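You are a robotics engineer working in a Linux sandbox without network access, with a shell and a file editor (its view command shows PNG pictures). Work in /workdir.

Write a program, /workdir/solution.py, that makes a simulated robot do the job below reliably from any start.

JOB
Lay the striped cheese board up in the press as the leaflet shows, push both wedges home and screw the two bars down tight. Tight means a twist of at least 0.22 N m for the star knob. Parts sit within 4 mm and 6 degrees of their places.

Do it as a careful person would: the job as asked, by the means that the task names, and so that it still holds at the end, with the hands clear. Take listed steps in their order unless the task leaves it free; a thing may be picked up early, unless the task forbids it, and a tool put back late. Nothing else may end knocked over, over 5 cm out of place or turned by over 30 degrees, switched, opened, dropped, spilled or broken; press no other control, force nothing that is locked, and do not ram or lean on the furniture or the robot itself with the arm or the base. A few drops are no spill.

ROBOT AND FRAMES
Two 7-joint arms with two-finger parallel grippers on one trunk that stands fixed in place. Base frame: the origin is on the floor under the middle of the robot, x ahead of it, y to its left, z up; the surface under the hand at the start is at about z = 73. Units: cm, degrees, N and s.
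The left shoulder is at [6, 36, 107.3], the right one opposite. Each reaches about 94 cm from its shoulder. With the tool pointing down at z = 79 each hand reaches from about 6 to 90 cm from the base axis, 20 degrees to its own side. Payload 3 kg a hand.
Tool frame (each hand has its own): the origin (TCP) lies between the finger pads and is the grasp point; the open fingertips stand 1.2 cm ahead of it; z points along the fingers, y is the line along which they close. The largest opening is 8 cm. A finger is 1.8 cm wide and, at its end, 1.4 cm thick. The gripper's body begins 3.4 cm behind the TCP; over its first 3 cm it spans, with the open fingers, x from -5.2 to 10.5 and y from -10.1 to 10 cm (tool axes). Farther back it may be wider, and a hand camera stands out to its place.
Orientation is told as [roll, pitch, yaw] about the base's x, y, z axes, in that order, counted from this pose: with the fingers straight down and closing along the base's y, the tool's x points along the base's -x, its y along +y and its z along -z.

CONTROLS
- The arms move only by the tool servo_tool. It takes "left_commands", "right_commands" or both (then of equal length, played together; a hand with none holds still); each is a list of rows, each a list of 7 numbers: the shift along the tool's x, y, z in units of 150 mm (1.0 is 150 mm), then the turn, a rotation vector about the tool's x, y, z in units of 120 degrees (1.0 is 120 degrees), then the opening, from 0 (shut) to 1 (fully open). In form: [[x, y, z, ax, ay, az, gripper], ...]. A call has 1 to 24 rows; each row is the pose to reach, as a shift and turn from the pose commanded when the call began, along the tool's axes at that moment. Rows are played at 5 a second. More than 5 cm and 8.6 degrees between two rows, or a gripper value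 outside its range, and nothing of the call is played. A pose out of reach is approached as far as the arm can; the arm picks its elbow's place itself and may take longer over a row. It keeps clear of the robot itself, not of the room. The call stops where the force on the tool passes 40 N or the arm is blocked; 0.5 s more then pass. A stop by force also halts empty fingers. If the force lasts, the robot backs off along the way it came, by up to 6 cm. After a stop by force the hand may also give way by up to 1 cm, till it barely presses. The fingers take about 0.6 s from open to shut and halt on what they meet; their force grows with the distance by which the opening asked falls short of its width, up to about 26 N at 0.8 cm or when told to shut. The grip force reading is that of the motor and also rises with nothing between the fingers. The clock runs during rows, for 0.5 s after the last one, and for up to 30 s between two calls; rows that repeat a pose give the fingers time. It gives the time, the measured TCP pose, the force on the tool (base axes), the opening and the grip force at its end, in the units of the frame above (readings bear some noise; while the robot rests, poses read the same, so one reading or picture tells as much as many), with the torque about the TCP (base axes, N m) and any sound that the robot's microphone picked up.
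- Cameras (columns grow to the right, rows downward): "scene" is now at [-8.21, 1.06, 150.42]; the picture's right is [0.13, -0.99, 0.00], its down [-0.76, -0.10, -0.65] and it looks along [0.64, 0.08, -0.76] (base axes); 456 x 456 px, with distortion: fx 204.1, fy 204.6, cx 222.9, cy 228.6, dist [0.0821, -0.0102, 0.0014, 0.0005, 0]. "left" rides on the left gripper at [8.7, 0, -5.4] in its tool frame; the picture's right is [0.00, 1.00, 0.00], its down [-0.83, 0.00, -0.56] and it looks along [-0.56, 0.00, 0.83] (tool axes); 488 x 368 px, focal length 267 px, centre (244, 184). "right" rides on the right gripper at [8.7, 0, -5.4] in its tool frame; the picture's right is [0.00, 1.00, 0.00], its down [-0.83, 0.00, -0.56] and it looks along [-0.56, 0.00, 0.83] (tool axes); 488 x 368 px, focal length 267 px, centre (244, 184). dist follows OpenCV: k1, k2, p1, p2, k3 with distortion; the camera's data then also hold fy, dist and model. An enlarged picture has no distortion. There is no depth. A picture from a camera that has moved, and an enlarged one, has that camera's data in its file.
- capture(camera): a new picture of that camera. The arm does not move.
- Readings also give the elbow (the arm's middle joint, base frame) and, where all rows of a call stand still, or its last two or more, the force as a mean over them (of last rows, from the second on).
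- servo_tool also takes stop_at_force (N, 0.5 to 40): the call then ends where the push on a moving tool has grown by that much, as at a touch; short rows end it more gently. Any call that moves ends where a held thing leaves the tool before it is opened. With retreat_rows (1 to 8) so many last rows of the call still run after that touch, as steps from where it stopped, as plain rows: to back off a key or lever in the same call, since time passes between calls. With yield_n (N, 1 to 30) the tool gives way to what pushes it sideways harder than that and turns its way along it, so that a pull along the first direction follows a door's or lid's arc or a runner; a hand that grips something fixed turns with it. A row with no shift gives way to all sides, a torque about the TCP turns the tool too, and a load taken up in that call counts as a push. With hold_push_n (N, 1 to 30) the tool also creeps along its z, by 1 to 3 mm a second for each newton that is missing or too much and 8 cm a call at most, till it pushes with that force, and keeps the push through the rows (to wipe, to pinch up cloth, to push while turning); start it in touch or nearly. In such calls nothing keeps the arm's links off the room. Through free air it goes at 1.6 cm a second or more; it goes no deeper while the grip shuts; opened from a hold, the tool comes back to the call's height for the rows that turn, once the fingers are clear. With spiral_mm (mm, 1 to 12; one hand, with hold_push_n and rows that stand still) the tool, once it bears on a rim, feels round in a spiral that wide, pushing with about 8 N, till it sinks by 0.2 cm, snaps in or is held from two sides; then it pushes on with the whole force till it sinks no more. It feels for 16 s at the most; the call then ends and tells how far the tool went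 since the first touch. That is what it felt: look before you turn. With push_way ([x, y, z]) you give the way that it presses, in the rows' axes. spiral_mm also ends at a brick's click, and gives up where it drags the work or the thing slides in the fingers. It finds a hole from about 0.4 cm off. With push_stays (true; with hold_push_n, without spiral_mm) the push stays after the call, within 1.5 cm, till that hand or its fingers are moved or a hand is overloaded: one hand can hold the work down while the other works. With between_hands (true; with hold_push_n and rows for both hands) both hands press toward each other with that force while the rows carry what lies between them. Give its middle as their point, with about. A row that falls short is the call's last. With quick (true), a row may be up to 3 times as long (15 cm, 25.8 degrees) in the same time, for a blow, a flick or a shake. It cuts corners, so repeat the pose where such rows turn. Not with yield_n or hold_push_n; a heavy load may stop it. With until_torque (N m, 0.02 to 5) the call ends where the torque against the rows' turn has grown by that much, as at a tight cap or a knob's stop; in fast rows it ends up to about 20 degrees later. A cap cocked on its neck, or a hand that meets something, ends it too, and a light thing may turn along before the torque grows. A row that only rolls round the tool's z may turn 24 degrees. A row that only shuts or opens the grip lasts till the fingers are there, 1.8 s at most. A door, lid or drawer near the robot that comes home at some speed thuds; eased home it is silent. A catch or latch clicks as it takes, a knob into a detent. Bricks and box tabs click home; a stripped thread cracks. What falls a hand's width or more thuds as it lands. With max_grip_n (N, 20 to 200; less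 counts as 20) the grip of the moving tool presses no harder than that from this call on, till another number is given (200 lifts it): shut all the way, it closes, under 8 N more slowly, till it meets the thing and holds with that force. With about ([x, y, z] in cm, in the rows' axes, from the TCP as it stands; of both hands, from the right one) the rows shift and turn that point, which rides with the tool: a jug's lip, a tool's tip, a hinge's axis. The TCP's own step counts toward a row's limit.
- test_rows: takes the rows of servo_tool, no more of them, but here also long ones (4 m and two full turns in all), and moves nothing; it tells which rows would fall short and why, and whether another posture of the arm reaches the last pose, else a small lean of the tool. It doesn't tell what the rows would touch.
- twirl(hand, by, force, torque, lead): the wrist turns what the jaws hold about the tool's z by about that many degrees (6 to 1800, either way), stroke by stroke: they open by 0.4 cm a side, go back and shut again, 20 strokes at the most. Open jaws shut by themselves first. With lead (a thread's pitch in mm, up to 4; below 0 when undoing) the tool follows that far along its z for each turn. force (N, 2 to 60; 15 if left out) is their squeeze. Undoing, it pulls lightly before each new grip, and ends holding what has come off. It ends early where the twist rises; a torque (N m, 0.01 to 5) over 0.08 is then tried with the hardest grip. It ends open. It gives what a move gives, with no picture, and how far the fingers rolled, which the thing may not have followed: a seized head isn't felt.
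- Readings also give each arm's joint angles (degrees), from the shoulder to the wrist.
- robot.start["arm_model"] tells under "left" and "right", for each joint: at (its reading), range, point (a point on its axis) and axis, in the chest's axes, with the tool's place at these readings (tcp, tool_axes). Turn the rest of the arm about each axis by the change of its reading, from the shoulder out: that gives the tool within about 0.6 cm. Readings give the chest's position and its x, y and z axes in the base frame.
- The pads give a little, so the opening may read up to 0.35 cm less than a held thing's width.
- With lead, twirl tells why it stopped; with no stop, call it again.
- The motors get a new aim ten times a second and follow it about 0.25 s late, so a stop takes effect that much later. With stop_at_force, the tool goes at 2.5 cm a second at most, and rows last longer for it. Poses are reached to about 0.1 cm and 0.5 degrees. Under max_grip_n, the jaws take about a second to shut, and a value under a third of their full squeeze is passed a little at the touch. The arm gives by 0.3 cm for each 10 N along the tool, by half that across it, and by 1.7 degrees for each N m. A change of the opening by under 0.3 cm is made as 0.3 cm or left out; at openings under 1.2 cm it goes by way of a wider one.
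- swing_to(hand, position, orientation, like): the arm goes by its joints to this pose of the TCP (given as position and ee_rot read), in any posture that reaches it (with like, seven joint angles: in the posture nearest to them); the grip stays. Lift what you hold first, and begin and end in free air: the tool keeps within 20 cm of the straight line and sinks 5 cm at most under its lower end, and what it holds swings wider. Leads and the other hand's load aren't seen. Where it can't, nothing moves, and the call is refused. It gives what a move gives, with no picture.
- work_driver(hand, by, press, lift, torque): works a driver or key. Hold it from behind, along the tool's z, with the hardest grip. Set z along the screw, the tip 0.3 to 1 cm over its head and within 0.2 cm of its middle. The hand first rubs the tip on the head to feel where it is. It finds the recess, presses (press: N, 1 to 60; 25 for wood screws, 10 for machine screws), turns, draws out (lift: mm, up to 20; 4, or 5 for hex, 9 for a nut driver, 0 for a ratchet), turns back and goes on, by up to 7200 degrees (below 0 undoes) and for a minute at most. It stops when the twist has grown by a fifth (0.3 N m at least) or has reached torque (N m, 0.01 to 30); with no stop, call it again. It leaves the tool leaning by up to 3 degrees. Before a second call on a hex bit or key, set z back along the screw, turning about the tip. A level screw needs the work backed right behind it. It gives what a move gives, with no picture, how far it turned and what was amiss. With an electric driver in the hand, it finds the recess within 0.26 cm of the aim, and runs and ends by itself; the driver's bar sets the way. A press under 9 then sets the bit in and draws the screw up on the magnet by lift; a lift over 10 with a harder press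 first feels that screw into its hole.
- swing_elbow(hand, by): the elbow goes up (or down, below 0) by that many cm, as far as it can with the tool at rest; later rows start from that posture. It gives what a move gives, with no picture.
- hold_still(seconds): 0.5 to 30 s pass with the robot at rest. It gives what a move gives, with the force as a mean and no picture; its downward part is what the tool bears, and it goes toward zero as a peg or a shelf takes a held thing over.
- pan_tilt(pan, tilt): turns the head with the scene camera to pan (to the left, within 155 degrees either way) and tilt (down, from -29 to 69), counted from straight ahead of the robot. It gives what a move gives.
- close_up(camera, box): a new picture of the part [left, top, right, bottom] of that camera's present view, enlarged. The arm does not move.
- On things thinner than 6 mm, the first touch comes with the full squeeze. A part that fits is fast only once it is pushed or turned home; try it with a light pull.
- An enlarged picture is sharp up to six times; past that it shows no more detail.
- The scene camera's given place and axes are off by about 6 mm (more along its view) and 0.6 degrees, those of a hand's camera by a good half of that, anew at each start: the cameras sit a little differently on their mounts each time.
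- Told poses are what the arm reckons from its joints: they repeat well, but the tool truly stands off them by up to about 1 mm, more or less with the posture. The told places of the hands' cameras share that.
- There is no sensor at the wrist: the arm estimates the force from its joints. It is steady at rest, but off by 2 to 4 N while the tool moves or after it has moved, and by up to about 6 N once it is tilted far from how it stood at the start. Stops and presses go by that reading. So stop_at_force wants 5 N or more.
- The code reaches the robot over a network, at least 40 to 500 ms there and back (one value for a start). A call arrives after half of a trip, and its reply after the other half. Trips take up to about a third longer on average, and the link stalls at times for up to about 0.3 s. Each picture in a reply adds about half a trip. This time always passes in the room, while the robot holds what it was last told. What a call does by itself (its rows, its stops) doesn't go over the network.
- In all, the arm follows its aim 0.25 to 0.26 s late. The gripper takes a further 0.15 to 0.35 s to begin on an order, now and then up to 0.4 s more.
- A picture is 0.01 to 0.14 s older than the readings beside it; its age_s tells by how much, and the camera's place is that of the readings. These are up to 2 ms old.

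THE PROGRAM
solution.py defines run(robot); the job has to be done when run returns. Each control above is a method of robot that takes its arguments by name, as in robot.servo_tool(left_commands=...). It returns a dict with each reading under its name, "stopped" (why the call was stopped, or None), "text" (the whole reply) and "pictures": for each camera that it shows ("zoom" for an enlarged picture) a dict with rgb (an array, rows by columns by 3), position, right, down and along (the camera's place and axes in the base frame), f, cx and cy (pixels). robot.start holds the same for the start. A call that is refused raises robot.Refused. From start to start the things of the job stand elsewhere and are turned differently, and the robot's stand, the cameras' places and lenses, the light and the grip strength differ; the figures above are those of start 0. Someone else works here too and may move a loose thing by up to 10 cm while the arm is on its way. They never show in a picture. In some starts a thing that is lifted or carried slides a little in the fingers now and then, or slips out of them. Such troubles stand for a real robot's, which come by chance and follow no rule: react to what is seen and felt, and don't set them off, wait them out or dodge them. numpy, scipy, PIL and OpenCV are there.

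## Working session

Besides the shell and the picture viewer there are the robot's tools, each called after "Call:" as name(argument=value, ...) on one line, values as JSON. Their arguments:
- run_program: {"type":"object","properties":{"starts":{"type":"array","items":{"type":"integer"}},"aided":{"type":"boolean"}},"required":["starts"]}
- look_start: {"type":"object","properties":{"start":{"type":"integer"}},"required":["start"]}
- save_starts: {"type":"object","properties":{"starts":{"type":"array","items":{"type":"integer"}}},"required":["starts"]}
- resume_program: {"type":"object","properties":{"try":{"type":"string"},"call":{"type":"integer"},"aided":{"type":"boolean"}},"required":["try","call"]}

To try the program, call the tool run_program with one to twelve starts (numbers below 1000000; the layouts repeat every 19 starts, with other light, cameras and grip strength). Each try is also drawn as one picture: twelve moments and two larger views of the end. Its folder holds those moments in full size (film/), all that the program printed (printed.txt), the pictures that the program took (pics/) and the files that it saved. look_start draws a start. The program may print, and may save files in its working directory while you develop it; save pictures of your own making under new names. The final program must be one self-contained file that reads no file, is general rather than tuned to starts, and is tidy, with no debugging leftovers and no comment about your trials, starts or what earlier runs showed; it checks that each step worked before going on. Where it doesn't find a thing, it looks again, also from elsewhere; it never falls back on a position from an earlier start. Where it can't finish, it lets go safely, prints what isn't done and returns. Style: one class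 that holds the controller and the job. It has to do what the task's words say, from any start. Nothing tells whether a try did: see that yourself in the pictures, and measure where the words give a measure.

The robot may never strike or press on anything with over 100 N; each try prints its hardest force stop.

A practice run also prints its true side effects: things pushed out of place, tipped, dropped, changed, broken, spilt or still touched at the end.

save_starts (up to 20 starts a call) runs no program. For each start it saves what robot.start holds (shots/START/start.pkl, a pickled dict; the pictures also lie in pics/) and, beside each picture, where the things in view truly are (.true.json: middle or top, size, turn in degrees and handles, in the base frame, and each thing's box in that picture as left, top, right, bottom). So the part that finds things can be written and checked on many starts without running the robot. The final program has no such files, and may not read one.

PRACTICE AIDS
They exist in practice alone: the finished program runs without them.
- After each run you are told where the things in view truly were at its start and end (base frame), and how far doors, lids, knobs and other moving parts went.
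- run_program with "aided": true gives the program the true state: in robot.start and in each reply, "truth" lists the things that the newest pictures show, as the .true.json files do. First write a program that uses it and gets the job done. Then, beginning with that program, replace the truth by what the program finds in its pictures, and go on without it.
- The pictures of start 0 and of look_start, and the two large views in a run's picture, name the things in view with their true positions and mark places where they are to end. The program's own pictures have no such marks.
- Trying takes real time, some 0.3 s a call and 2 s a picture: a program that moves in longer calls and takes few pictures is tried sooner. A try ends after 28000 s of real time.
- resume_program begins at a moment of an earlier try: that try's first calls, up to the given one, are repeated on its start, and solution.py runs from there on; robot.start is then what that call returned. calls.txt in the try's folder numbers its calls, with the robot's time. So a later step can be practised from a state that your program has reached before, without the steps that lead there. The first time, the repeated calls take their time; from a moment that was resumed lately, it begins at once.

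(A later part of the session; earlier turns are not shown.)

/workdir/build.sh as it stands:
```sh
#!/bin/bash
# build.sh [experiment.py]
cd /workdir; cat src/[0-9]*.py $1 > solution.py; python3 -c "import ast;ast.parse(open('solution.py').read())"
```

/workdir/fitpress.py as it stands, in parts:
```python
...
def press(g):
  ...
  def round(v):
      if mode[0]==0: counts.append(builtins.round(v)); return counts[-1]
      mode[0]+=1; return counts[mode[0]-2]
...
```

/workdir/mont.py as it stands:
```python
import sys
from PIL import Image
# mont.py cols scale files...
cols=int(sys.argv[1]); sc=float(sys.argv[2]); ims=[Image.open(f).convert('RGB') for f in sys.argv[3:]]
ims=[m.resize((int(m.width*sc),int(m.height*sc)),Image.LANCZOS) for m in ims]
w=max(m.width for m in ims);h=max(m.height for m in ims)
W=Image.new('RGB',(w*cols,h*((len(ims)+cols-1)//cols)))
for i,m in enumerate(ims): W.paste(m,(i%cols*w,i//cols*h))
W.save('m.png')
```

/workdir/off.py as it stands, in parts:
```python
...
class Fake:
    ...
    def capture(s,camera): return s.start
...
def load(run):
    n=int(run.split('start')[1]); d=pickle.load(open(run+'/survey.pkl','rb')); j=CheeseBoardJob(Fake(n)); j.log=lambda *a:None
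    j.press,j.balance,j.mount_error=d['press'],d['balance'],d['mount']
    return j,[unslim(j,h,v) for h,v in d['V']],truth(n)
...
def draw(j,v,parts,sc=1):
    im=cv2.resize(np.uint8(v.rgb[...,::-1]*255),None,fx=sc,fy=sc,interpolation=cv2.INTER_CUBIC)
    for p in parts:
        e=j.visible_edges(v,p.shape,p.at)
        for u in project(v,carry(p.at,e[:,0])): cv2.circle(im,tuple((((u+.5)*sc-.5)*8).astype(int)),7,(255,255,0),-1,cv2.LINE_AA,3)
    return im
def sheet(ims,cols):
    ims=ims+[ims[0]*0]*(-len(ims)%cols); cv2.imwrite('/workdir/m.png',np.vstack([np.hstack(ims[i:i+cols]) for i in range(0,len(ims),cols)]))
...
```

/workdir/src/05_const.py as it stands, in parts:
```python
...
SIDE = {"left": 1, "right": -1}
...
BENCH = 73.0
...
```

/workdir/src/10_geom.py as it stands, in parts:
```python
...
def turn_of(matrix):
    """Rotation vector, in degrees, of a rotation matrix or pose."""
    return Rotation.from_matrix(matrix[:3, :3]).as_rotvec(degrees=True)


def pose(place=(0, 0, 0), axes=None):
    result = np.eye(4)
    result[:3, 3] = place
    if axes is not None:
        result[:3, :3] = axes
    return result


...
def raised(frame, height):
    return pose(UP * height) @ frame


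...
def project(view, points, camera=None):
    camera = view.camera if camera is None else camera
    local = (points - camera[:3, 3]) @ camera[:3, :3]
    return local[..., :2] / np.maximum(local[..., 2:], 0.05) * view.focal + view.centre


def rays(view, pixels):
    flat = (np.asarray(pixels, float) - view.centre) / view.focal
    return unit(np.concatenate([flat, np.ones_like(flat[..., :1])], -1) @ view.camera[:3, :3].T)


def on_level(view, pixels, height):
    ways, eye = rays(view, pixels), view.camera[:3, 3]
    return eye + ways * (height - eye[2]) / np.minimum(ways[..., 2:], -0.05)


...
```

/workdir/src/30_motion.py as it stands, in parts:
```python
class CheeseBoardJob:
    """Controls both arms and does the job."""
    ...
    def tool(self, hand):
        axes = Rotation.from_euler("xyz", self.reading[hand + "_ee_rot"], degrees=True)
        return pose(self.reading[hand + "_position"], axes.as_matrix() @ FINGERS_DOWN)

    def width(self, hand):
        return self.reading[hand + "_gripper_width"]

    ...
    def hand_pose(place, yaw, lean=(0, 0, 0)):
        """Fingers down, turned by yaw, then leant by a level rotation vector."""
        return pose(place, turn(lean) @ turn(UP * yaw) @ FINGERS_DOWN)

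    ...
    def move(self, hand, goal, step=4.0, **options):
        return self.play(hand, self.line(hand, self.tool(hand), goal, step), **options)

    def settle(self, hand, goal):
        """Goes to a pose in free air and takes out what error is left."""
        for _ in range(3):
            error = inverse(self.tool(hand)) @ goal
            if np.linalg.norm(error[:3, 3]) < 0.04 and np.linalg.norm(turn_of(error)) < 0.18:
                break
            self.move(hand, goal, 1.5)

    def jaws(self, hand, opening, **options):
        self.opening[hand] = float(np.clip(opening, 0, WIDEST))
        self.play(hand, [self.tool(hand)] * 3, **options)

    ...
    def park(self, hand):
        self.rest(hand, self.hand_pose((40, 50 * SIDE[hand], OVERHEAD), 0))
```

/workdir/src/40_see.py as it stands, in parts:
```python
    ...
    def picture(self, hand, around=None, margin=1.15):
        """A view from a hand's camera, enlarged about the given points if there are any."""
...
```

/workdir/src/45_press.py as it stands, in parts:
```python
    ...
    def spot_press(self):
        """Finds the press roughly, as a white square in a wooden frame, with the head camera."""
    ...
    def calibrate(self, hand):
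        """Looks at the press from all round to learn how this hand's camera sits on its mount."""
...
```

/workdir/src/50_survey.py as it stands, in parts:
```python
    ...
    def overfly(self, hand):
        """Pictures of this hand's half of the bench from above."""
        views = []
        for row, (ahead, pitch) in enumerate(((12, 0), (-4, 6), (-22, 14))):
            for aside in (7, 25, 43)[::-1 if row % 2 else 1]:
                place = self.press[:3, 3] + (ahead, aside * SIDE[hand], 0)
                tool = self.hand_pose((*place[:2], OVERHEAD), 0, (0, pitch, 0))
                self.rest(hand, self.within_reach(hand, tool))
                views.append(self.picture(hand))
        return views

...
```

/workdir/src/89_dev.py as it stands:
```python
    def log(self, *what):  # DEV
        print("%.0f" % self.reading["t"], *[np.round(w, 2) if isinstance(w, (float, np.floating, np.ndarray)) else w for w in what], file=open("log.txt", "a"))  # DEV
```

```bash
cd /workdir && cat > t3.py <<'EOF'
from off import *
j,V,T=load(sys.argv[1])
sheet([cv2.resize(draw(j,v,[]),None,fx=.68,fy=.68,interpolation=cv2.INTER_AREA) for v in V],6)
EOF
python3 t3.py runs/011_start2; grep -h calibrated runs/012*/log.txt
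```

```text
28 calibrated left [66.31  6.25 76.95] 0.04 [-0.05 -0.16  0.21] [ 0.19 -0.11 -0.37] 0.72
72 calibrated right [66.34  6.2  76.98] -0.02 [-0.06  0.27 -0.51] [ 0.18  0.1  -0.05] 0.75
34 calibrated left [66.28  6.17 76.95] 0.17 [-0.07  0.1  -0.25] [0.02 0.27 0.04] 0.75
86 calibrated right [66.28  6.2  76.9 ] -0.06 [ 0.24  0.02 -0.22] [-0.19 -0.47  0.13] 0.8
34 calibrated left [66.3   1.19 76.94] -0.01 [0.24 0.03 0.08] [-0.23 -0.1  -0.12] 0.74
85 calibrated right [66.36  1.29 76.91] 0.31 [ 0.03  0.03 -0.74] [-0.35 -0.13 -0.31] 0.79
29 calibrated left [66.33 11.27 76.92] -0.43 [-0.03 -0.16  0.17] [-0.   -0.03  0.46] 0.76
73 calibrated right [66.42 11.2  76.95] 0.11 [ 0.14  0.11 -0.33] [-0.17 -0.13 -0.14] 0.79
32 calibrated left [66.32 -3.85 77.  ] 0.1 [-0.14 -0.43 -0.97] [ 0.48  0.39 -0.33] 0.73
80 calibrated right [66.31 -3.79 76.99] -0.08 [-0.1   0.36 -0.49] [ 0.22 -0.37  0.09] 0.76
35 calibrated left [66.27  6.23 76.89] -0.25 [0.19 0.28 0.06] [ 0.14  0.09 -0.09] 0.8
89 calibrated right [66.25  6.19 76.9 ] -0.4 [0.19 0.48 0.59] [-0.09 -0.19  0.24] 0.77
30 calibrated left [66.28  1.17 76.95] 0.32 [ 0.05 -0.19 -0.07] [ 0.25  0.01 -0.49] 0.74
74 calibrated right [66.28  1.21 76.91] -0.13 [ 0.17  0.13 -0.24] [-0.08  0.11  0.45] 0.75
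36 calibrated left [66.32  6.18 76.96] -0.04 [-0.02  0.17  0.04] [ 0.08 -0.2  -0.31] 0.76
92 calibrated right [66.31  6.21 76.9 ] 0.36 [ 0.11  0.11 -0.05] [-0.09 -0.02 -0.08] 0.78
31 calibrated left [66.31  6.25 77.02] 0.1 [-0.15 -0.2   0.03] [ 0.36 -0.03 -0.12] 0.8
76 calibrated right [66.3   6.26 76.96] 0.35 [-0.12 -0.01 -0.69] [ 0.24  0.58 -0.22] 0.79
32 calibrated left [66.28  6.11 77.02] 0.5 [-0.01  0.08  0.35] [ 0.27  0.34 -0.45] 0.77
80 calibrated right [66.31  6.3  76.99] -0.22 [-0.03 -0.07 -0.26] [-0.09  0.11  0.2 ] 0.77
```

View /workdir/m.png

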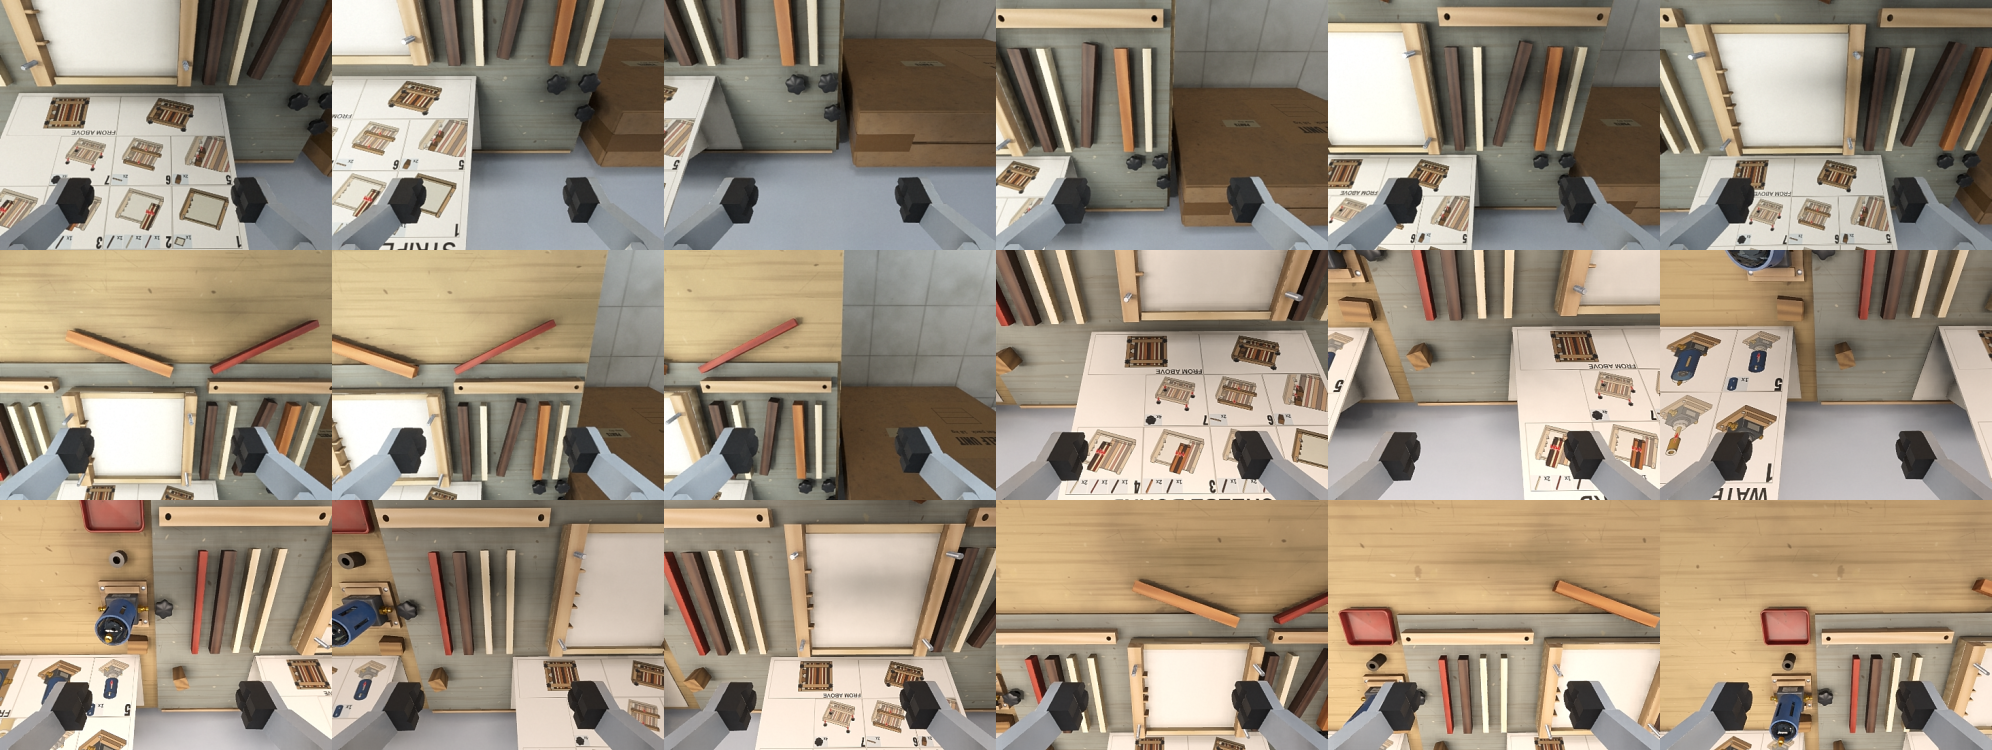

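Call:
save_starts(starts=[19,21,32,1009])

```text
shots/19: start.pkl, pics/000_scene.true.json, pics/000_right.true.json, pics/000_left.true.json
shots/21: start.pkl, pics/000_scene.true.json, pics/000_right.true.json, pics/000_left.true.json
shots/32: start.pkl, pics/000_scene.true.json, pics/000_right.true.json, pics/000_left.true.json
shots/1009: start.pkl, pics/000_scene.true.json, pics/000_right.true.json, pics/000_left.true.json
```

```bash
cd /workdir && cat dump.py; for n in 2 21 1009; do echo == $n; python3 dump.py $n | cut -c1-110 | grep -i -E "wedge|knob|bar|orange"; done; python3 mont.py 4 1 shots/2/pics/000_scene.png shots/21/pics/000_scene.png shots/1009/pics/000_scene.png shots/32/pics/000_scene.png
```

```text
import json,sys,glob
for s in map(int,sys.argv[1:]):
    seen={}
    for c in ['scene','left','right']:
        d=json.load(open(f'shots/{s}/pics/000_{c}.true.json'))
        for t in d['things']:
            seen[(t['name'],tuple(t.get('centre',t.get('top',[]))))]=t
    print('start',s)
    for k in sorted(seen):
        t=dict(seen[k]); t.pop('box',0); print('  ',*t.values())
== 2
   clamping bar [53.0, -33.8, 75.4] [27.2, 2.6, 2.4] -90.0 0 [74.2, 76.6]
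   clamping bar [53.0, 26.2, 75.4] [27.2, 2.6, 2.4] -90.0 0 [74.2, 76.6]
   oak wedge [78.7, -53.0, 74.2] [3.1, 3.6, 4.6] -96.0 81 [72.3, 76.1]
   oak wedge [87.1, -42.7, 76.5] [3.1, 3.6, 4.6] 108.0 0 [74.2, 78.8]
   orange hardwood strip [46.2, -5.7, 74.9] [2.2, 22.0, 2.2] -20.0 10 [73.0, 76.8]
   orange hardwood strip [68.5, 32.2, 75.3] [2.2, 22.0, 2.2] -91.0 0 [74.2, 76.4]
   star knob [83.0, 39.2, 75.3] [3.6, 3.6, 2.3] 72.0 0 [74.2, 76.5]
== 21
   clamping bar [53.0, -33.8, 75.4] [27.2, 2.6, 2.4] -90.0 0 [74.2, 76.6]
   clamping bar [53.0, 26.2, 75.4] [27.2, 2.6, 2.4] -90.0 0 [74.2, 76.6]
   oak wedge [78.7, -53.0, 74.2] [3.1, 3.6, 4.6] -96.0 81 [72.3, 76.1]
   oak wedge [87.1, -42.7, 76.5] [3.1, 3.6, 4.6] 108.0 0 [74.2, 78.8]
   orange hardwood strip [46.2, -5.7, 74.9] [2.2, 22.0, 2.2] -20.0 10 [73.0, 76.8]
   orange hardwood strip [68.5, 32.2, 75.3] [2.2, 22.0, 2.2] -91.0 0 [74.2, 76.4]
   star knob [83.0, 39.2, 75.3] [3.6, 3.6, 2.3] 72.0 0 [74.2, 76.5]
== 1009
   clamping bar [53.0, -33.8, 75.4] [27.2, 2.6, 2.4] -90.0 0 [74.2, 76.6]
   clamping bar [53.0, 26.2, 75.4] [27.2, 2.6, 2.4] -90.0 0 [74.2, 76.6]
   oak wedge [78.6, -53.1, 74.2] [3.1, 3.6, 4.6] -96.0 81 [72.3, 76.1]
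   oak wedge [87.1, -42.8, 76.5] [3.1, 3.6, 4.6] 108.0 0 [74.2, 78.8]
   orange hardwood strip [46.2, -5.7, 74.9] [2.2, 22.0, 2.2] -20.0 10 [73.0, 76.8]
   orange hardwood strip [68.5, 32.2, 75.3] [2.2, 22.0, 2.2] -91.0 0 [74.2, 76.4]
   star knob [83.0, 39.2, 75.3] [3.6, 3.6, 2.3] 72.0 0 [74.2, 76.5]
```

View /workdir/m.png

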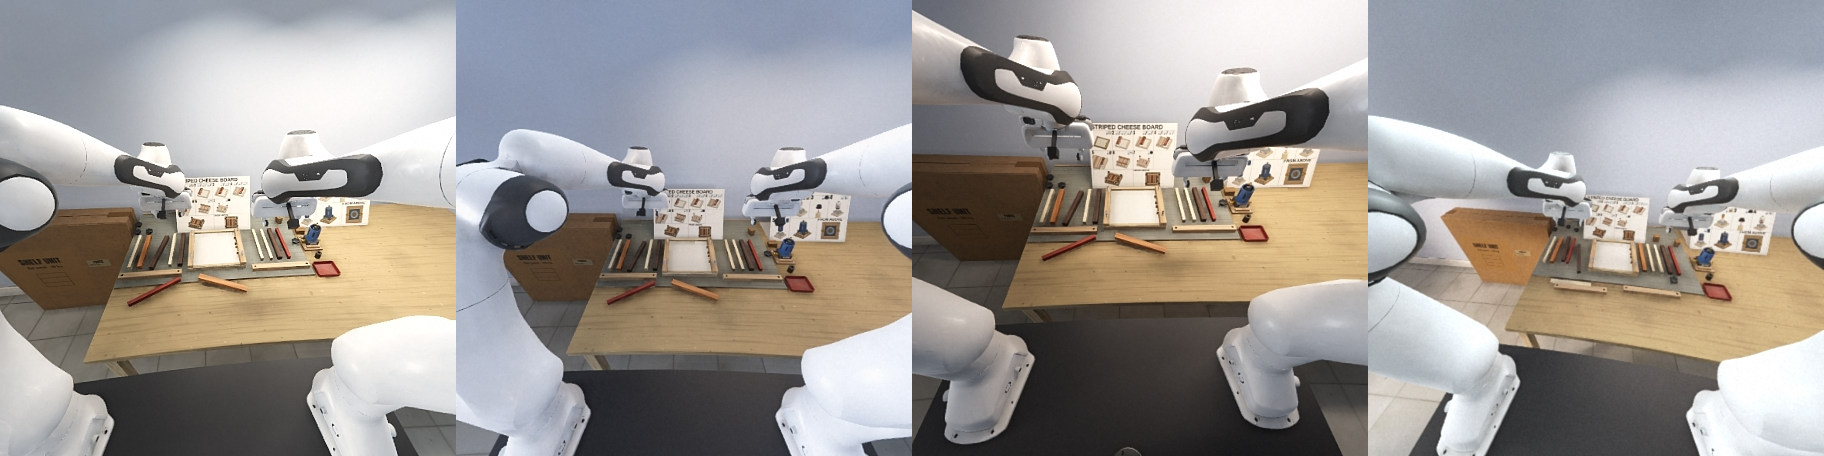

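```bash
cd /workdir
python3 - <<'EOF'
import re
s=open('src/50_survey.py').read()
s=s.replace("""            for aside in (7, 25, 43)[::-1 if row % 2 else 1]:
                place = self.press[:3, 3] + (ahead, aside * SIDE[hand], 0)
""","""            for stop, aside in enumerate(range(4, 50, 7)[::-1 if row % 2 else 1]):
                place = self.press[:3, 3] + (ahead + 2.5 * (-1) ** stop, aside * SIDE[hand], 0)
""")
open('src/50_survey.py','w').write(s)
EOF
cat > e4.py <<'EOF'

np.set_printoptions(precision=2,suppress=True,linewidth=200)
def slim(v): return dict(rgb=(v.rgb*255).round().astype(np.uint8),told=v.told,camera=v.camera,focal=v.focal,centre=v.centre,free=v.free)
def run(robot):
    import pickle
    j=CheeseBoardJob(robot); V=[]; H=[]
    for h in SIDE: j.park(h)
    T=robot.capture(camera='scene')['truth']
    j.press=j.spot_press(); j.log(j.press[:3,3],turn_of(j.press))
    for h in SIDE:
        j.calibrate(h); V+=[(h,slim(v)) for v in j.overfly(h)]; j.park(h)
    def dump(): pickle.dump(dict(V=V,H=H,press=j.press,balance=j.balance,mount=j.mount_error),open('survey.pkl','wb'))
    dump()
    j.log(T)
    if isinstance(T,dict): T=T.get('things') or sum((v if isinstance(v,list) else v['things'] for v in T.values()),[])
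    for name,off,w in (('brown',4.5,2.2),('clamping',5.4,2.6)):
        for t in T:
            c=np.array(t['centre'])
            if not t['name'].startswith(name) or t['tilt']>0 or c[2]<75.2 or abs(t['turn']+90)>1.5: continue
            h='left' if c[1]>j.press[1,3] else 'right'
            yaw=t['turn']+90 if name=='brown' else -90*SIDE[h]
            g=j.hand_pose(c+(0,0,t['size'][2]/2-1.7+1.22),yaw)@pose((off,0,0))
            j.opening[h]=w+1; j.move(h,raised(g,14)); j.settle(h,raised(g,4)); j.move(h,g,.5,stop_at_force=8); j.jaws(h,0)
            def snap(): H.append((h,name,j.tool(h),j.width(h),slim(j.picture(h))))
            snap(); j.move(h,raised(g,8),1.5); snap()
            for k in range(2):
                j.move(h,pose((-12,0,8))@g); j.move(h,raised(g,8))
            snap(); j.reading=robot.hold_still(seconds=15); snap()
            j.move(h,raised(g,1),2); j.move(h,g,.3,stop_at_force=6); j.jaws(h,w+1); j.move(h,raised(g,14)); j.park(h); dump(); break
EOF
./build.sh e4.py; python3 -c "
import json;print(json.load(open('shots/0/pics/000_scene.true.json'))['things'][0])"
```

```text
{'name': 'brown hardwood strip', 'centre': [68.5, 23.8, 75.3], 'size': [2.2, 22.0, 2.2], 'yaw': -91.0, 'tilt': 0, 'foot_top_z': [74.2, 76.4], 'box': [192, 192, 205, 223]}
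```

```bash
cd /workdir && sed -i "s/t\['turn'\]/t['yaw']/g" e4.py && ./build.sh e4.py; grep -n "truth" e1.py | head -5
```

```text
38:            r=robot.capture(camera='scene'); print([(t['centre'],t['yaw'],t['tilt']) for t in r['truth'] if 'wedge' in t['name']])
```

Call:
run_program(starts=[19,21,28,32,33,34], aided=true)

```text
start 19: the program ran to its end; ended at 259 s after 169 calls; force stops 0; side effects: none; picture: runs/014_start19/film.png
truly, at the start (base frame, cm): brown hardwood strip middle [68.5, 23.8, 75.3], turned -91.0 degrees; cream hardwood strip middle [68.8, -20.6, 75.3], turned -89.0 degrees; red hardwood strip middle [69.1, 33.0, 75.3], turned -90.0 degrees; cream hardwood strip middle [45.5, 40.1, 74.7], turned -164.0 degrees; orange hardwood strip middle [68.8, -11.4, 75.3], turned -89.0 degrees; brown hardwood strip middle [69.1, -25.2, 75.3], turned -90.0 degrees; orange hardwood strip middle [68.5, 42.2, 75.3], turned -91.0 degrees; cream hardwood strip middle [43.4, -17.0, 74.1], turned -179.0 degrees; red hardwood strip middle [69.1, -29.8, 75.3], turned -90.0 degrees; cream hardwood strip middle [68.5, 46.8, 75.3], turned -91.0 degrees; brown hardwood strip middle [68.8, 37.6, 75.3], turned -89.0 degrees; oak wedge middle [87.6, -32.1, 76.5], turned -4.0 degrees; oak wedge middle [84.3, -39.8, 76.2], turned 40.0 degrees; clamping bar middle [53.0, 36.2, 75.4], turned -90.0 degrees; clamping bar middle [49.2, -23.3, 75.4], turned -93.0 degrees; star knob middle [87.6, 50.2, 75.3], turned -138.0 degrees
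truly, at the end (base frame, cm): brown hardwood strip middle [68.5, 23.8, 75.3], turned -91.0 degrees; cream hardwood strip middle [68.8, -20.6, 75.3], turned -89.0 degrees; red hardwood strip middle [69.1, 33.0, 75.3], turned -90.0 degrees; cream hardwood strip middle [45.5, 40.1, 74.7], turned -164.0 degrees; orange hardwood strip middle [68.8, -11.4, 75.3], turned -89.0 degrees; brown hardwood strip middle [69.1, -25.2, 75.3], turned -90.0 degrees; orange hardwood strip middle [68.5, 42.2, 75.3], turned -91.0 degrees; cream hardwood strip middle [43.4, -17.0, 74.1], turned -179.0 degrees; red hardwood strip middle [69.1, -29.8, 75.3], turned -90.0 degrees; cream hardwood strip middle [68.5, 46.8, 75.3], turned -91.0 degrees; brown hardwood strip middle [68.8, 37.6, 75.3], turned -89.0 degrees; oak wedge middle [87.6, -32.1, 76.5], turned -4.0 degrees; oak wedge middle [84.3, -39.8, 76.2], turned 40.0 degrees; clamping bar middle [53.1, 36.2, 75.4], turned -90.0 degrees; clamping bar middle [49.2, -23.3, 75.4], turned -93.0 degrees; star knob middle [87.6, 50.2, 75.3], turned -138.0 degrees

start 21: the program ran to its end; ended at 244 s after 169 calls; force stops 0; side effects: none; picture: runs/014_start21/film.png
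truly, at the start (base frame, cm): brown hardwood strip middle [68.5, 13.8, 75.3], turned -91.0 degrees; cream hardwood strip middle [68.8, -30.6, 75.3], turned -89.0 degrees; red hardwood strip middle [44.8, 23.0, 74.8], turned -154.0 degrees; cream hardwood strip middle [68.5, 18.4, 75.3], turned -91.0 degrees; orange hardwood strip middle [46.2, -5.7, 74.9], turned -20.0 degrees; brown hardwood strip middle [69.1, -35.2, 75.3], turned -90.0 degrees; orange hardwood strip middle [68.5, 32.2, 75.3], turned -91.0 degrees; cream hardwood strip middle [68.8, -26.0, 75.3], turned -89.0 degrees; red hardwood strip middle [69.1, -39.8, 75.3], turned -90.0 degrees; cream hardwood strip middle [68.5, 36.8, 75.3], turned -91.0 degrees; brown hardwood strip middle [67.5, 24.7, 75.3], turned 77.0 degrees; oak wedge middle [78.7, -53.0, 74.2], turned -96.0 degrees; oak wedge middle [87.1, -42.7, 76.5], turned 108.0 degrees; clamping bar middle [53.0, 26.2, 75.4], turned -90.0 degrees; clamping bar middle [53.0, -33.8, 75.4], turned -90.0 degrees; star knob middle [83.0, 39.2, 75.3], turned 72.0 degrees
truly, at the end (base frame, cm): brown hardwood strip middle [68.5, 13.9, 75.3], turned -91.0 degrees; cream hardwood strip middle [68.8, -30.6, 75.3], turned -89.0 degrees; red hardwood strip middle [44.8, 23.0, 74.8], turned -154.0 degrees; cream hardwood strip middle [68.5, 18.4, 75.3], turned -91.0 degrees; orange hardwood strip middle [46.2, -5.7, 74.9], turned -20.0 degrees; brown hardwood strip middle [69.1, -35.2, 75.3], turned -90.0 degrees; orange hardwood strip middle [68.5, 32.2, 75.3], turned -91.0 degrees; cream hardwood strip middle [68.8, -26.0, 75.3], turned -89.0 degrees; red hardwood strip middle [69.1, -39.8, 75.3], turned -90.0 degrees; cream hardwood strip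 middle [68.5, 36.8, 75.3], turned -91.0 degrees; brown hardwood strip middle [67.5, 24.7, 75.3], turned 77.0 degrees; oak wedge middle [78.7, -53.0, 74.2], turned -96.0 degrees; oak wedge middle [87.1, -42.7, 76.5], turned 108.0 degrees; clamping bar middle [53.0, 26.1, 75.4], turned -90.0 degrees; clamping bar middle [53.0, -33.8, 75.4], turned -90.0 degrees; star knob middle [83.0, 39.2, 75.3], turned 72.0 degrees

start 28: the program ran to its end; ended at 259 s after 169 calls; force stops 0; side effects: none; picture: runs/014_start28/film.png
truly, at the start (base frame, cm): brown hardwood strip middle [68.5, 23.8, 75.3], turned -91.0 degrees; cream hardwood strip middle [68.8, -20.6, 75.3], turned -89.0 degrees; red hardwood strip middle [69.1, 33.0, 75.3], turned -90.0 degrees; cream hardwood strip middle [68.5, 28.4, 75.3], turned -91.0 degrees; orange hardwood strip middle [68.8, -11.4, 75.3], turned -89.0 degrees; brown hardwood strip middle [69.1, -25.2, 75.3], turned -90.0 degrees; orange hardwood strip middle [68.5, 42.2, 75.3], turned -91.0 degrees; cream hardwood strip middle [68.8, -16.0, 75.3], turned -89.0 degrees; red hardwood strip middle [63.1, -31.2, 75.3], turned -79.0 degrees; cream hardwood strip middle [46.2, 36.0, 74.1], turned 6.0 degrees; brown hardwood strip middle [68.8, 37.6, 75.3], turned -89.0 degrees; oak wedge middle [83.7, -23.4, 76.5], turned -78.0 degrees; oak wedge middle [85.1, -31.2, 76.5], turned 168.0 degrees; clamping bar middle [53.0, 36.2, 75.4], turned -90.0 degrees; clamping bar middle [43.2, -15.8, 74.7], turned 107.0 degrees; star knob middle [83.3, 49.3, 75.3], turned -45.0 degrees
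truly, at the end (base frame, cm): brown hardwood strip middle [68.4, 23.8, 75.3], turned -91.0 degrees; cream hardwood strip middle [68.8, -20.6, 75.3], turned -89.0 degrees; red hardwood strip middle [69.1, 33.0, 75.3], turned -90.0 degrees; cream hardwood strip middle [68.5, 28.4, 75.3], turned -91.0 degrees; orange hardwood strip middle [68.8, -11.4, 75.3], turned -89.0 degrees; brown hardwood strip middle [69.1, -25.2, 75.3], turned -90.0 degrees; orange hardwood strip middle [68.5, 42.2, 75.3], turned -91.0 degrees; cream hardwood strip middle [68.8, -16.0, 75.3], turned -89.0 degrees; red hardwood strip middle [63.1, -31.2, 75.3], turned -79.0 degrees; cream hardwood strip middle [46.2, 36.0, 74.1], turned 6.0 degrees; brown hardwood strip middle [68.8, 37.6, 75.3], turned -89.0 degrees; oak wedge middle [83.7, -23.4, 76.5], turned -78.0 degrees; oak wedge middle [85.1, -31.2, 76.5], turned 168.0 degrees; clamping bar middle [53.0, 36.2, 75.4], turned -90.0 degrees; clamping bar middle [43.2, -15.8, 74.7], turned 107.0 degrees; star knob middle [83.3, 49.3, 75.3], turned -45.0 degrees

start 32: the program ran to its end; ended at 200 s after 147 calls; force stops 0; side effects: none; picture: runs/014_start32/film.png
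truly, at the start (base frame, cm): brown hardwood strip middle [63.1, 16.9, 75.3], turned -80.0 degrees; cream hardwood strip middle [68.8, -30.6, 75.3], turned -89.0 degrees; red hardwood strip middle [69.1, 23.0, 75.3], turned -90.0 degrees; cream hardwood strip middle [46.0, 18.3, 73.7], turned 89.0 degrees; orange hardwood strip middle [68.8, -21.4, 75.3], turned -89.0 degrees; brown hardwood strip middle [69.1, -35.2, 75.3], turned -90.0 degrees; orange hardwood strip middle [68.5, 32.2, 75.3], turned -91.0 degrees; cream hardwood strip middle [68.8, -26.0, 75.3], turned -89.0 degrees; red hardwood strip middle [69.1, -39.8, 75.3], turned -90.0 degrees; cream hardwood strip middle [68.5, 36.8, 75.3], turned -91.0 degrees; brown hardwood strip middle [70.3, 26.7, 75.3], turned 93.0 degrees; oak wedge middle [82.7, -44.7, 76.5], turned -102.0 degrees; oak wedge middle [86.0, -32.5, 76.5], turned -7.0 degrees; clamping bar middle [43.1, 12.5, 74.2], turned -89.0 degrees; clamping bar middle [46.0, -23.1, 74.2], turned 91.0 degrees; star knob middle [88.3, 39.5, 75.3], turned -57.0 degrees
truly, at the end (base frame, cm): brown hardwood strip middle [63.1, 16.9, 75.3], turned -80.0 degrees; cream hardwood strip middle [68.8, -30.6, 75.3], turned -89.0 degrees; red hardwood strip middle [69.1, 23.0, 75.3], turned -90.0 degrees; cream hardwood strip middle [46.0, 18.3, 73.7], turned 89.0 degrees; orange hardwood strip middle [68.8, -21.4, 75.3], turned -89.0 degrees; brown hardwood strip middle [69.1, -35.2, 75.3], turned -90.0 degrees; orange hardwood strip middle [68.5, 32.2, 75.3], turned -91.0 degrees; cream hardwood strip middle [68.8, -26.0, 75.3], turned -89.0 degrees; red hardwood strip middle [69.1, -39.8, 75.3], turned -90.0 degrees; cream hardwood strip middle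 [68.5, 36.8, 75.3], turned -91.0 degrees; brown hardwood strip middle [70.3, 26.7, 75.3], turned 93.0 degrees; oak wedge middle [82.7, -44.7, 76.5], turned -102.0 degrees; oak wedge middle [86.0, -32.5, 76.5], turned -7.0 degrees; clamping bar middle [43.1, 12.5, 74.2], turned -89.0 degrees; clamping bar middle [46.0, -23.1, 74.2], turned 91.0 degrees; star knob middle [88.3, 39.5, 75.3], turned -57.0 degrees

start 33: the program ran to its end; ended at 219 s after 169 calls; force stops 0; side effects: none; picture: runs/014_start33/film.png
truly, at the start (base frame, cm): brown hardwood strip middle [68.5, 23.8, 75.3], turned -91.0 degrees; cream hardwood strip middle [68.8, -20.6, 75.3], turned -89.0 degrees; red hardwood strip middle [44.0, 38.7, 73.7], turned 158.0 degrees; cream hardwood strip middle [68.5, 28.4, 75.3], turned -91.0 degrees; orange hardwood strip middle [68.8, -11.4, 75.3], turned -89.0 degrees; brown hardwood strip middle [69.1, -25.2, 75.3], turned -90.0 degrees; orange hardwood strip middle [68.5, 42.2, 75.3], turned -91.0 degrees; cream hardwood strip middle [68.8, -16.0, 75.3], turned -89.0 degrees; red hardwood strip middle [70.9, -33.4, 75.3], turned 69.0 degrees; cream hardwood strip middle [68.5, 46.8, 75.3], turned -91.0 degrees; brown hardwood strip middle [68.8, 37.6, 75.3], turned -89.0 degrees; oak wedge middle [92.5, -21.8, 76.5], turned 93.0 degrees; oak wedge middle [86.3, -30.3, 76.5], turned -136.0 degrees; clamping bar middle [53.0, 36.2, 75.4], turned -90.0 degrees; clamping bar middle [53.0, -23.8, 75.4], turned -90.0 degrees; star knob middle [91.1, 47.5, 75.3], turned -8.0 degrees
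truly, at the end (base frame, cm): brown hardwood strip middle [68.5, 23.7, 75.3], turned -91.0 degrees; cream hardwood strip middle [68.8, -20.6, 75.3], turned -89.0 degrees; red hardwood strip middle [44.0, 38.7, 73.7], turned 158.0 degrees; cream hardwood strip middle [68.5, 28.4, 75.3], turned -91.0 degrees; orange hardwood strip middle [68.8, -11.4, 75.3], turned -89.0 degrees; brown hardwood strip middle [69.1, -25.2, 75.3], turned -90.0 degrees; orange hardwood strip middle [68.5, 42.2, 75.3], turned -91.0 degrees; cream hardwood strip middle [68.8, -16.0, 75.3], turned -89.0 degrees; red hardwood strip middle [70.9, -33.4, 75.3], turned 69.0 degrees; cream hardwood strip middle [68.5, 46.8, 75.3], turned -91.0 degrees; brown hardwood strip middle [68.8, 37.6, 75.3], turned -89.0 degrees; oak wedge middle [92.5, -21.8, 76.5], turned 93.0 degrees; oak wedge middle [86.3, -30.3, 76.5], turned -136.0 degrees; clamping bar middle [53.0, 36.3, 75.4], turned -90.0 degrees; clamping bar middle [53.0, -23.8, 75.4], turned -90.0 degrees; star knob middle [91.1, 47.5, 75.3], turned -8.0 degrees

start 34: the program ran to its end; ended at 238 s after 169 calls; force stops 0; side effects: none; picture: runs/014_start34/film.png
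truly, at the start (base frame, cm): brown hardwood strip middle [68.5, 18.8, 75.3], turned -91.0 degrees; cream hardwood strip middle [68.8, -25.6, 75.3], turned -89.0 degrees; red hardwood strip middle [69.1, 28.0, 75.3], turned -90.0 degrees; cream hardwood strip middle [44.5, 28.4, 74.7], turned -159.0 degrees; orange hardwood strip middle [68.8, -16.4, 75.3], turned -89.0 degrees; brown hardwood strip middle [69.1, -30.2, 75.3], turned -90.0 degrees; orange hardwood strip middle [68.5, 37.2, 75.3], turned -91.0 degrees; cream hardwood strip middle [68.8, -21.0, 75.3], turned -89.0 degrees; red hardwood strip middle [69.1, -34.8, 75.3], turned -90.0 degrees; cream hardwood strip middle [68.5, 41.8, 75.3], turned -91.0 degrees; brown hardwood strip middle [68.8, 32.6, 75.3], turned -89.0 degrees; oak wedge middle [89.7, -30.6, 76.5], turned -99.0 degrees; oak wedge middle [84.4, -41.8, 76.5], turned -140.0 degrees; clamping bar middle [44.0, 0.6, 74.3], turned 95.0 degrees; clamping bar middle [53.0, -28.8, 75.4], turned -90.0 degrees; star knob middle [94.0, 32.9, 75.3], turned -147.0 degrees
truly, at the end (base frame, cm): brown hardwood strip middle [68.4, 18.9, 75.3], turned -91.0 degrees; cream hardwood strip middle [68.8, -25.6, 75.3], turned -89.0 degrees; red hardwood strip middle [69.1, 28.0, 75.3], turned -90.0 degrees; cream hardwood strip middle [44.5, 28.4, 74.7], turned -159.0 degrees; orange hardwood strip middle [68.8, -16.4, 75.3], turned -89.0 degrees; brown hardwood strip middle [69.1, -30.2, 75.3], turned -90.0 degrees; orange hardwood strip middle [68.5, 37.2, 75.3], turned -91.0 degrees; cream hardwood strip middle [68.8, -21.0, 75.3], turned -89.0 degrees; red hardwood strip middle [69.1, -34.8, 75.3], turned -90.0 degrees; cream hardwood strip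 middle [68.5, 41.8, 75.3], turned -91.0 degrees; brown hardwood strip middle [68.8, 32.6, 75.3], turned -89.0 degrees; oak wedge middle [89.7, -30.6, 76.5], turned -99.0 degrees; oak wedge middle [84.5, -41.8, 76.5], turned -140.0 degrees; clamping bar middle [44.0, 0.6, 74.3], turned 95.0 degrees; clamping bar middle [52.9, -28.9, 75.4], turned -90.0 degrees; star knob middle [94.0, 32.9, 75.3], turned -147.0 degrees
```

```bash
cd /workdir && cat > t4.py <<'EOF'
from off import *
ims=[]
for run in sys.argv[1:]:
    d=pickle.load(open(run+'/survey.pkl','rb'))
    for h,name,tool,w,v in d['H']: ims.append(cv2.resize(v['rgb'][...,::-1],None,fx=.8,fy=.8,interpolation=cv2.INTER_AREA)); print(round(w,2),end=' ')
sheet(ims,4)
EOF
python3 t4.py runs/014_start19 runs/014_start34
```

```text
2.14 2.14 2.14 2.14 2.59 2.59 2.59 2.59 2.15 2.15 2.15 2.15 2.57 2.57 2.57 2.57 
```

View /workdir/m.png

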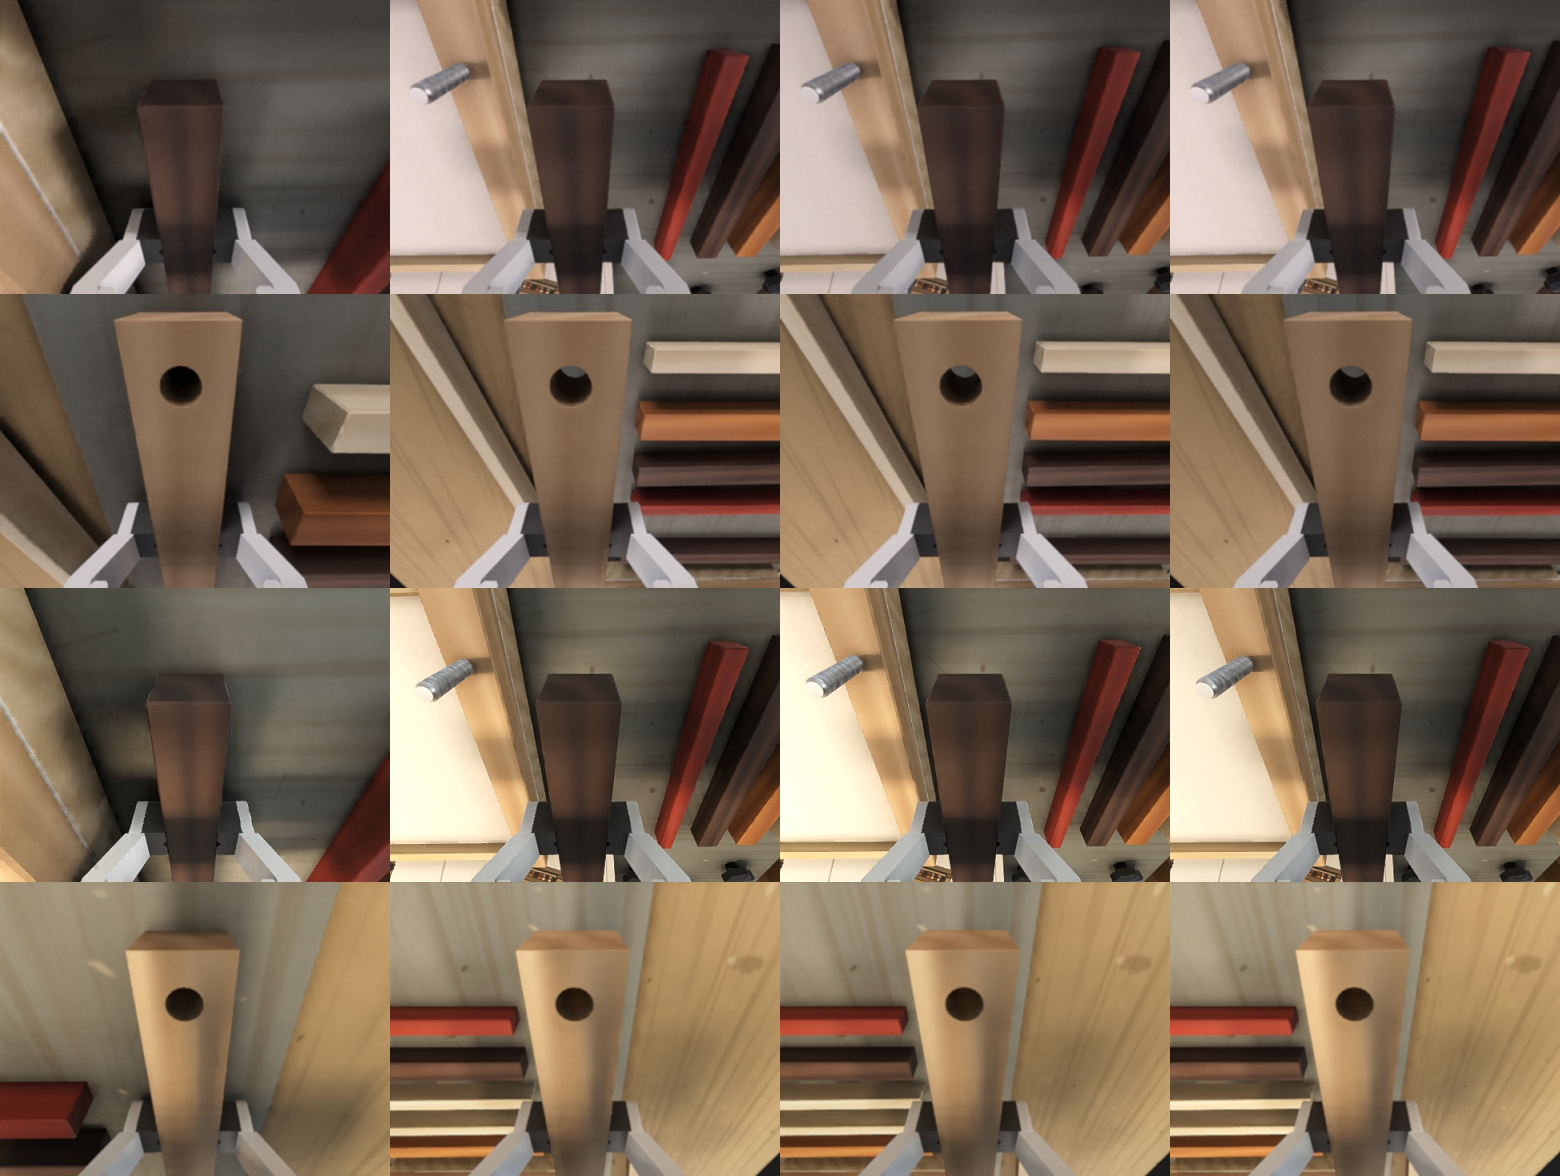

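```bash
cd /workdir && cat > t5.py <<'EOF'
from off import *
def relief(self, view, others):
    def detail(v):
        small = cv2.resize(v.lab, None, fx=0.5, fy=0.5, interpolation=cv2.INTER_AREA)
        fine = small - cv2.GaussianBlur(small, (0, 0), 2.5)
        fine /= np.sqrt(cv2.blur(np.sum(fine**2, 2), (5, 5)) + 0.7**2)[..., None]
        return fine * cv2.erode(v.free, np.ones((9,9)))[::2, ::2, None]
    own, details = detail(view), [detail(o) for o in others]
    size = own.shape[1::-1]
    marks = np.float32([(60, 10), (180, 10), (180, 90), (60, 90)])
    eye = view.camera[2, 3]
    levels = eye - 1 / np.linspace(1 / (eye - BENCH + 3), 1 / 8, 110)
    volume = []
    for level in levels:
        points = on_level(view, 2 * marks + 0.5, level)
        total = 0
        for other, d in zip(others, details):
            warp = cv2.getPerspectiveTransform(np.float32(project(other, points) - 0.5) / 2, marks)
            total = total + cv2.warpPerspective(d, warp, size)
        volume.append(cv2.blur(cv2.transform(total * own, np.ones((1, 3))), (7, 7)))
    volume = np.array(volume)
    best = volume.argmax(0); top = volume.max(0)
    rival = np.where(np.abs(np.arange(len(levels))[:, None, None] - best) > 3, volume, 0).max(0)
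    v, u = np.nonzero((top > 1.1) & (rival < 0.7 * top) & (best > 0))
    pixels = 2 * np.column_stack([u, v]) + 0.5
    return on_level(view, pixels, levels[best[v, u]][:, None])[rays(view, pixels)[:, 2] < -0.25]
ims=[]
for run in sys.argv[1:]:
    j,V,T=load(run); t=time.time(); C=[]
    for v in V:
        o=sorted((w for w in V if w is not v),key=lambda w:np.linalg.norm(w.camera[:3,3]-v.camera[:3,3]))[:3]
        C.append(np.unique(np.round(relief(j,v,o)),axis=0))
    P,n=np.unique(np.vstack(C),axis=0,return_counts=True); print(time.time()-t,len(P),(n>1).sum())
    for k in (1,2):
        Q=P[(n>=k)&(P[:,0]>20)&(P[:,0]<110)&(abs(P[:,1])<75)]; Q=Q[np.argsort(Q[:,2])].astype(int)
        H=np.zeros((90,150),np.uint8); H[110-Q[:,0],75-Q[:,1]]=np.clip(np.sqrt(np.maximum(Q[:,2]-71,.1)/30)*255,1,255)
        im=cv2.applyColorMap(H,cv2.COLORMAP_TURBO); im[H==0]=0; ims.append(cv2.resize(im,None,fx=5,fy=5,interpolation=0))
sheet(ims,2)
EOF
python3 t5.py runs/014_start21 runs/014_start34
```

```text
22.20684790611267 20880 15390
21.82650136947632 20920 15577
```

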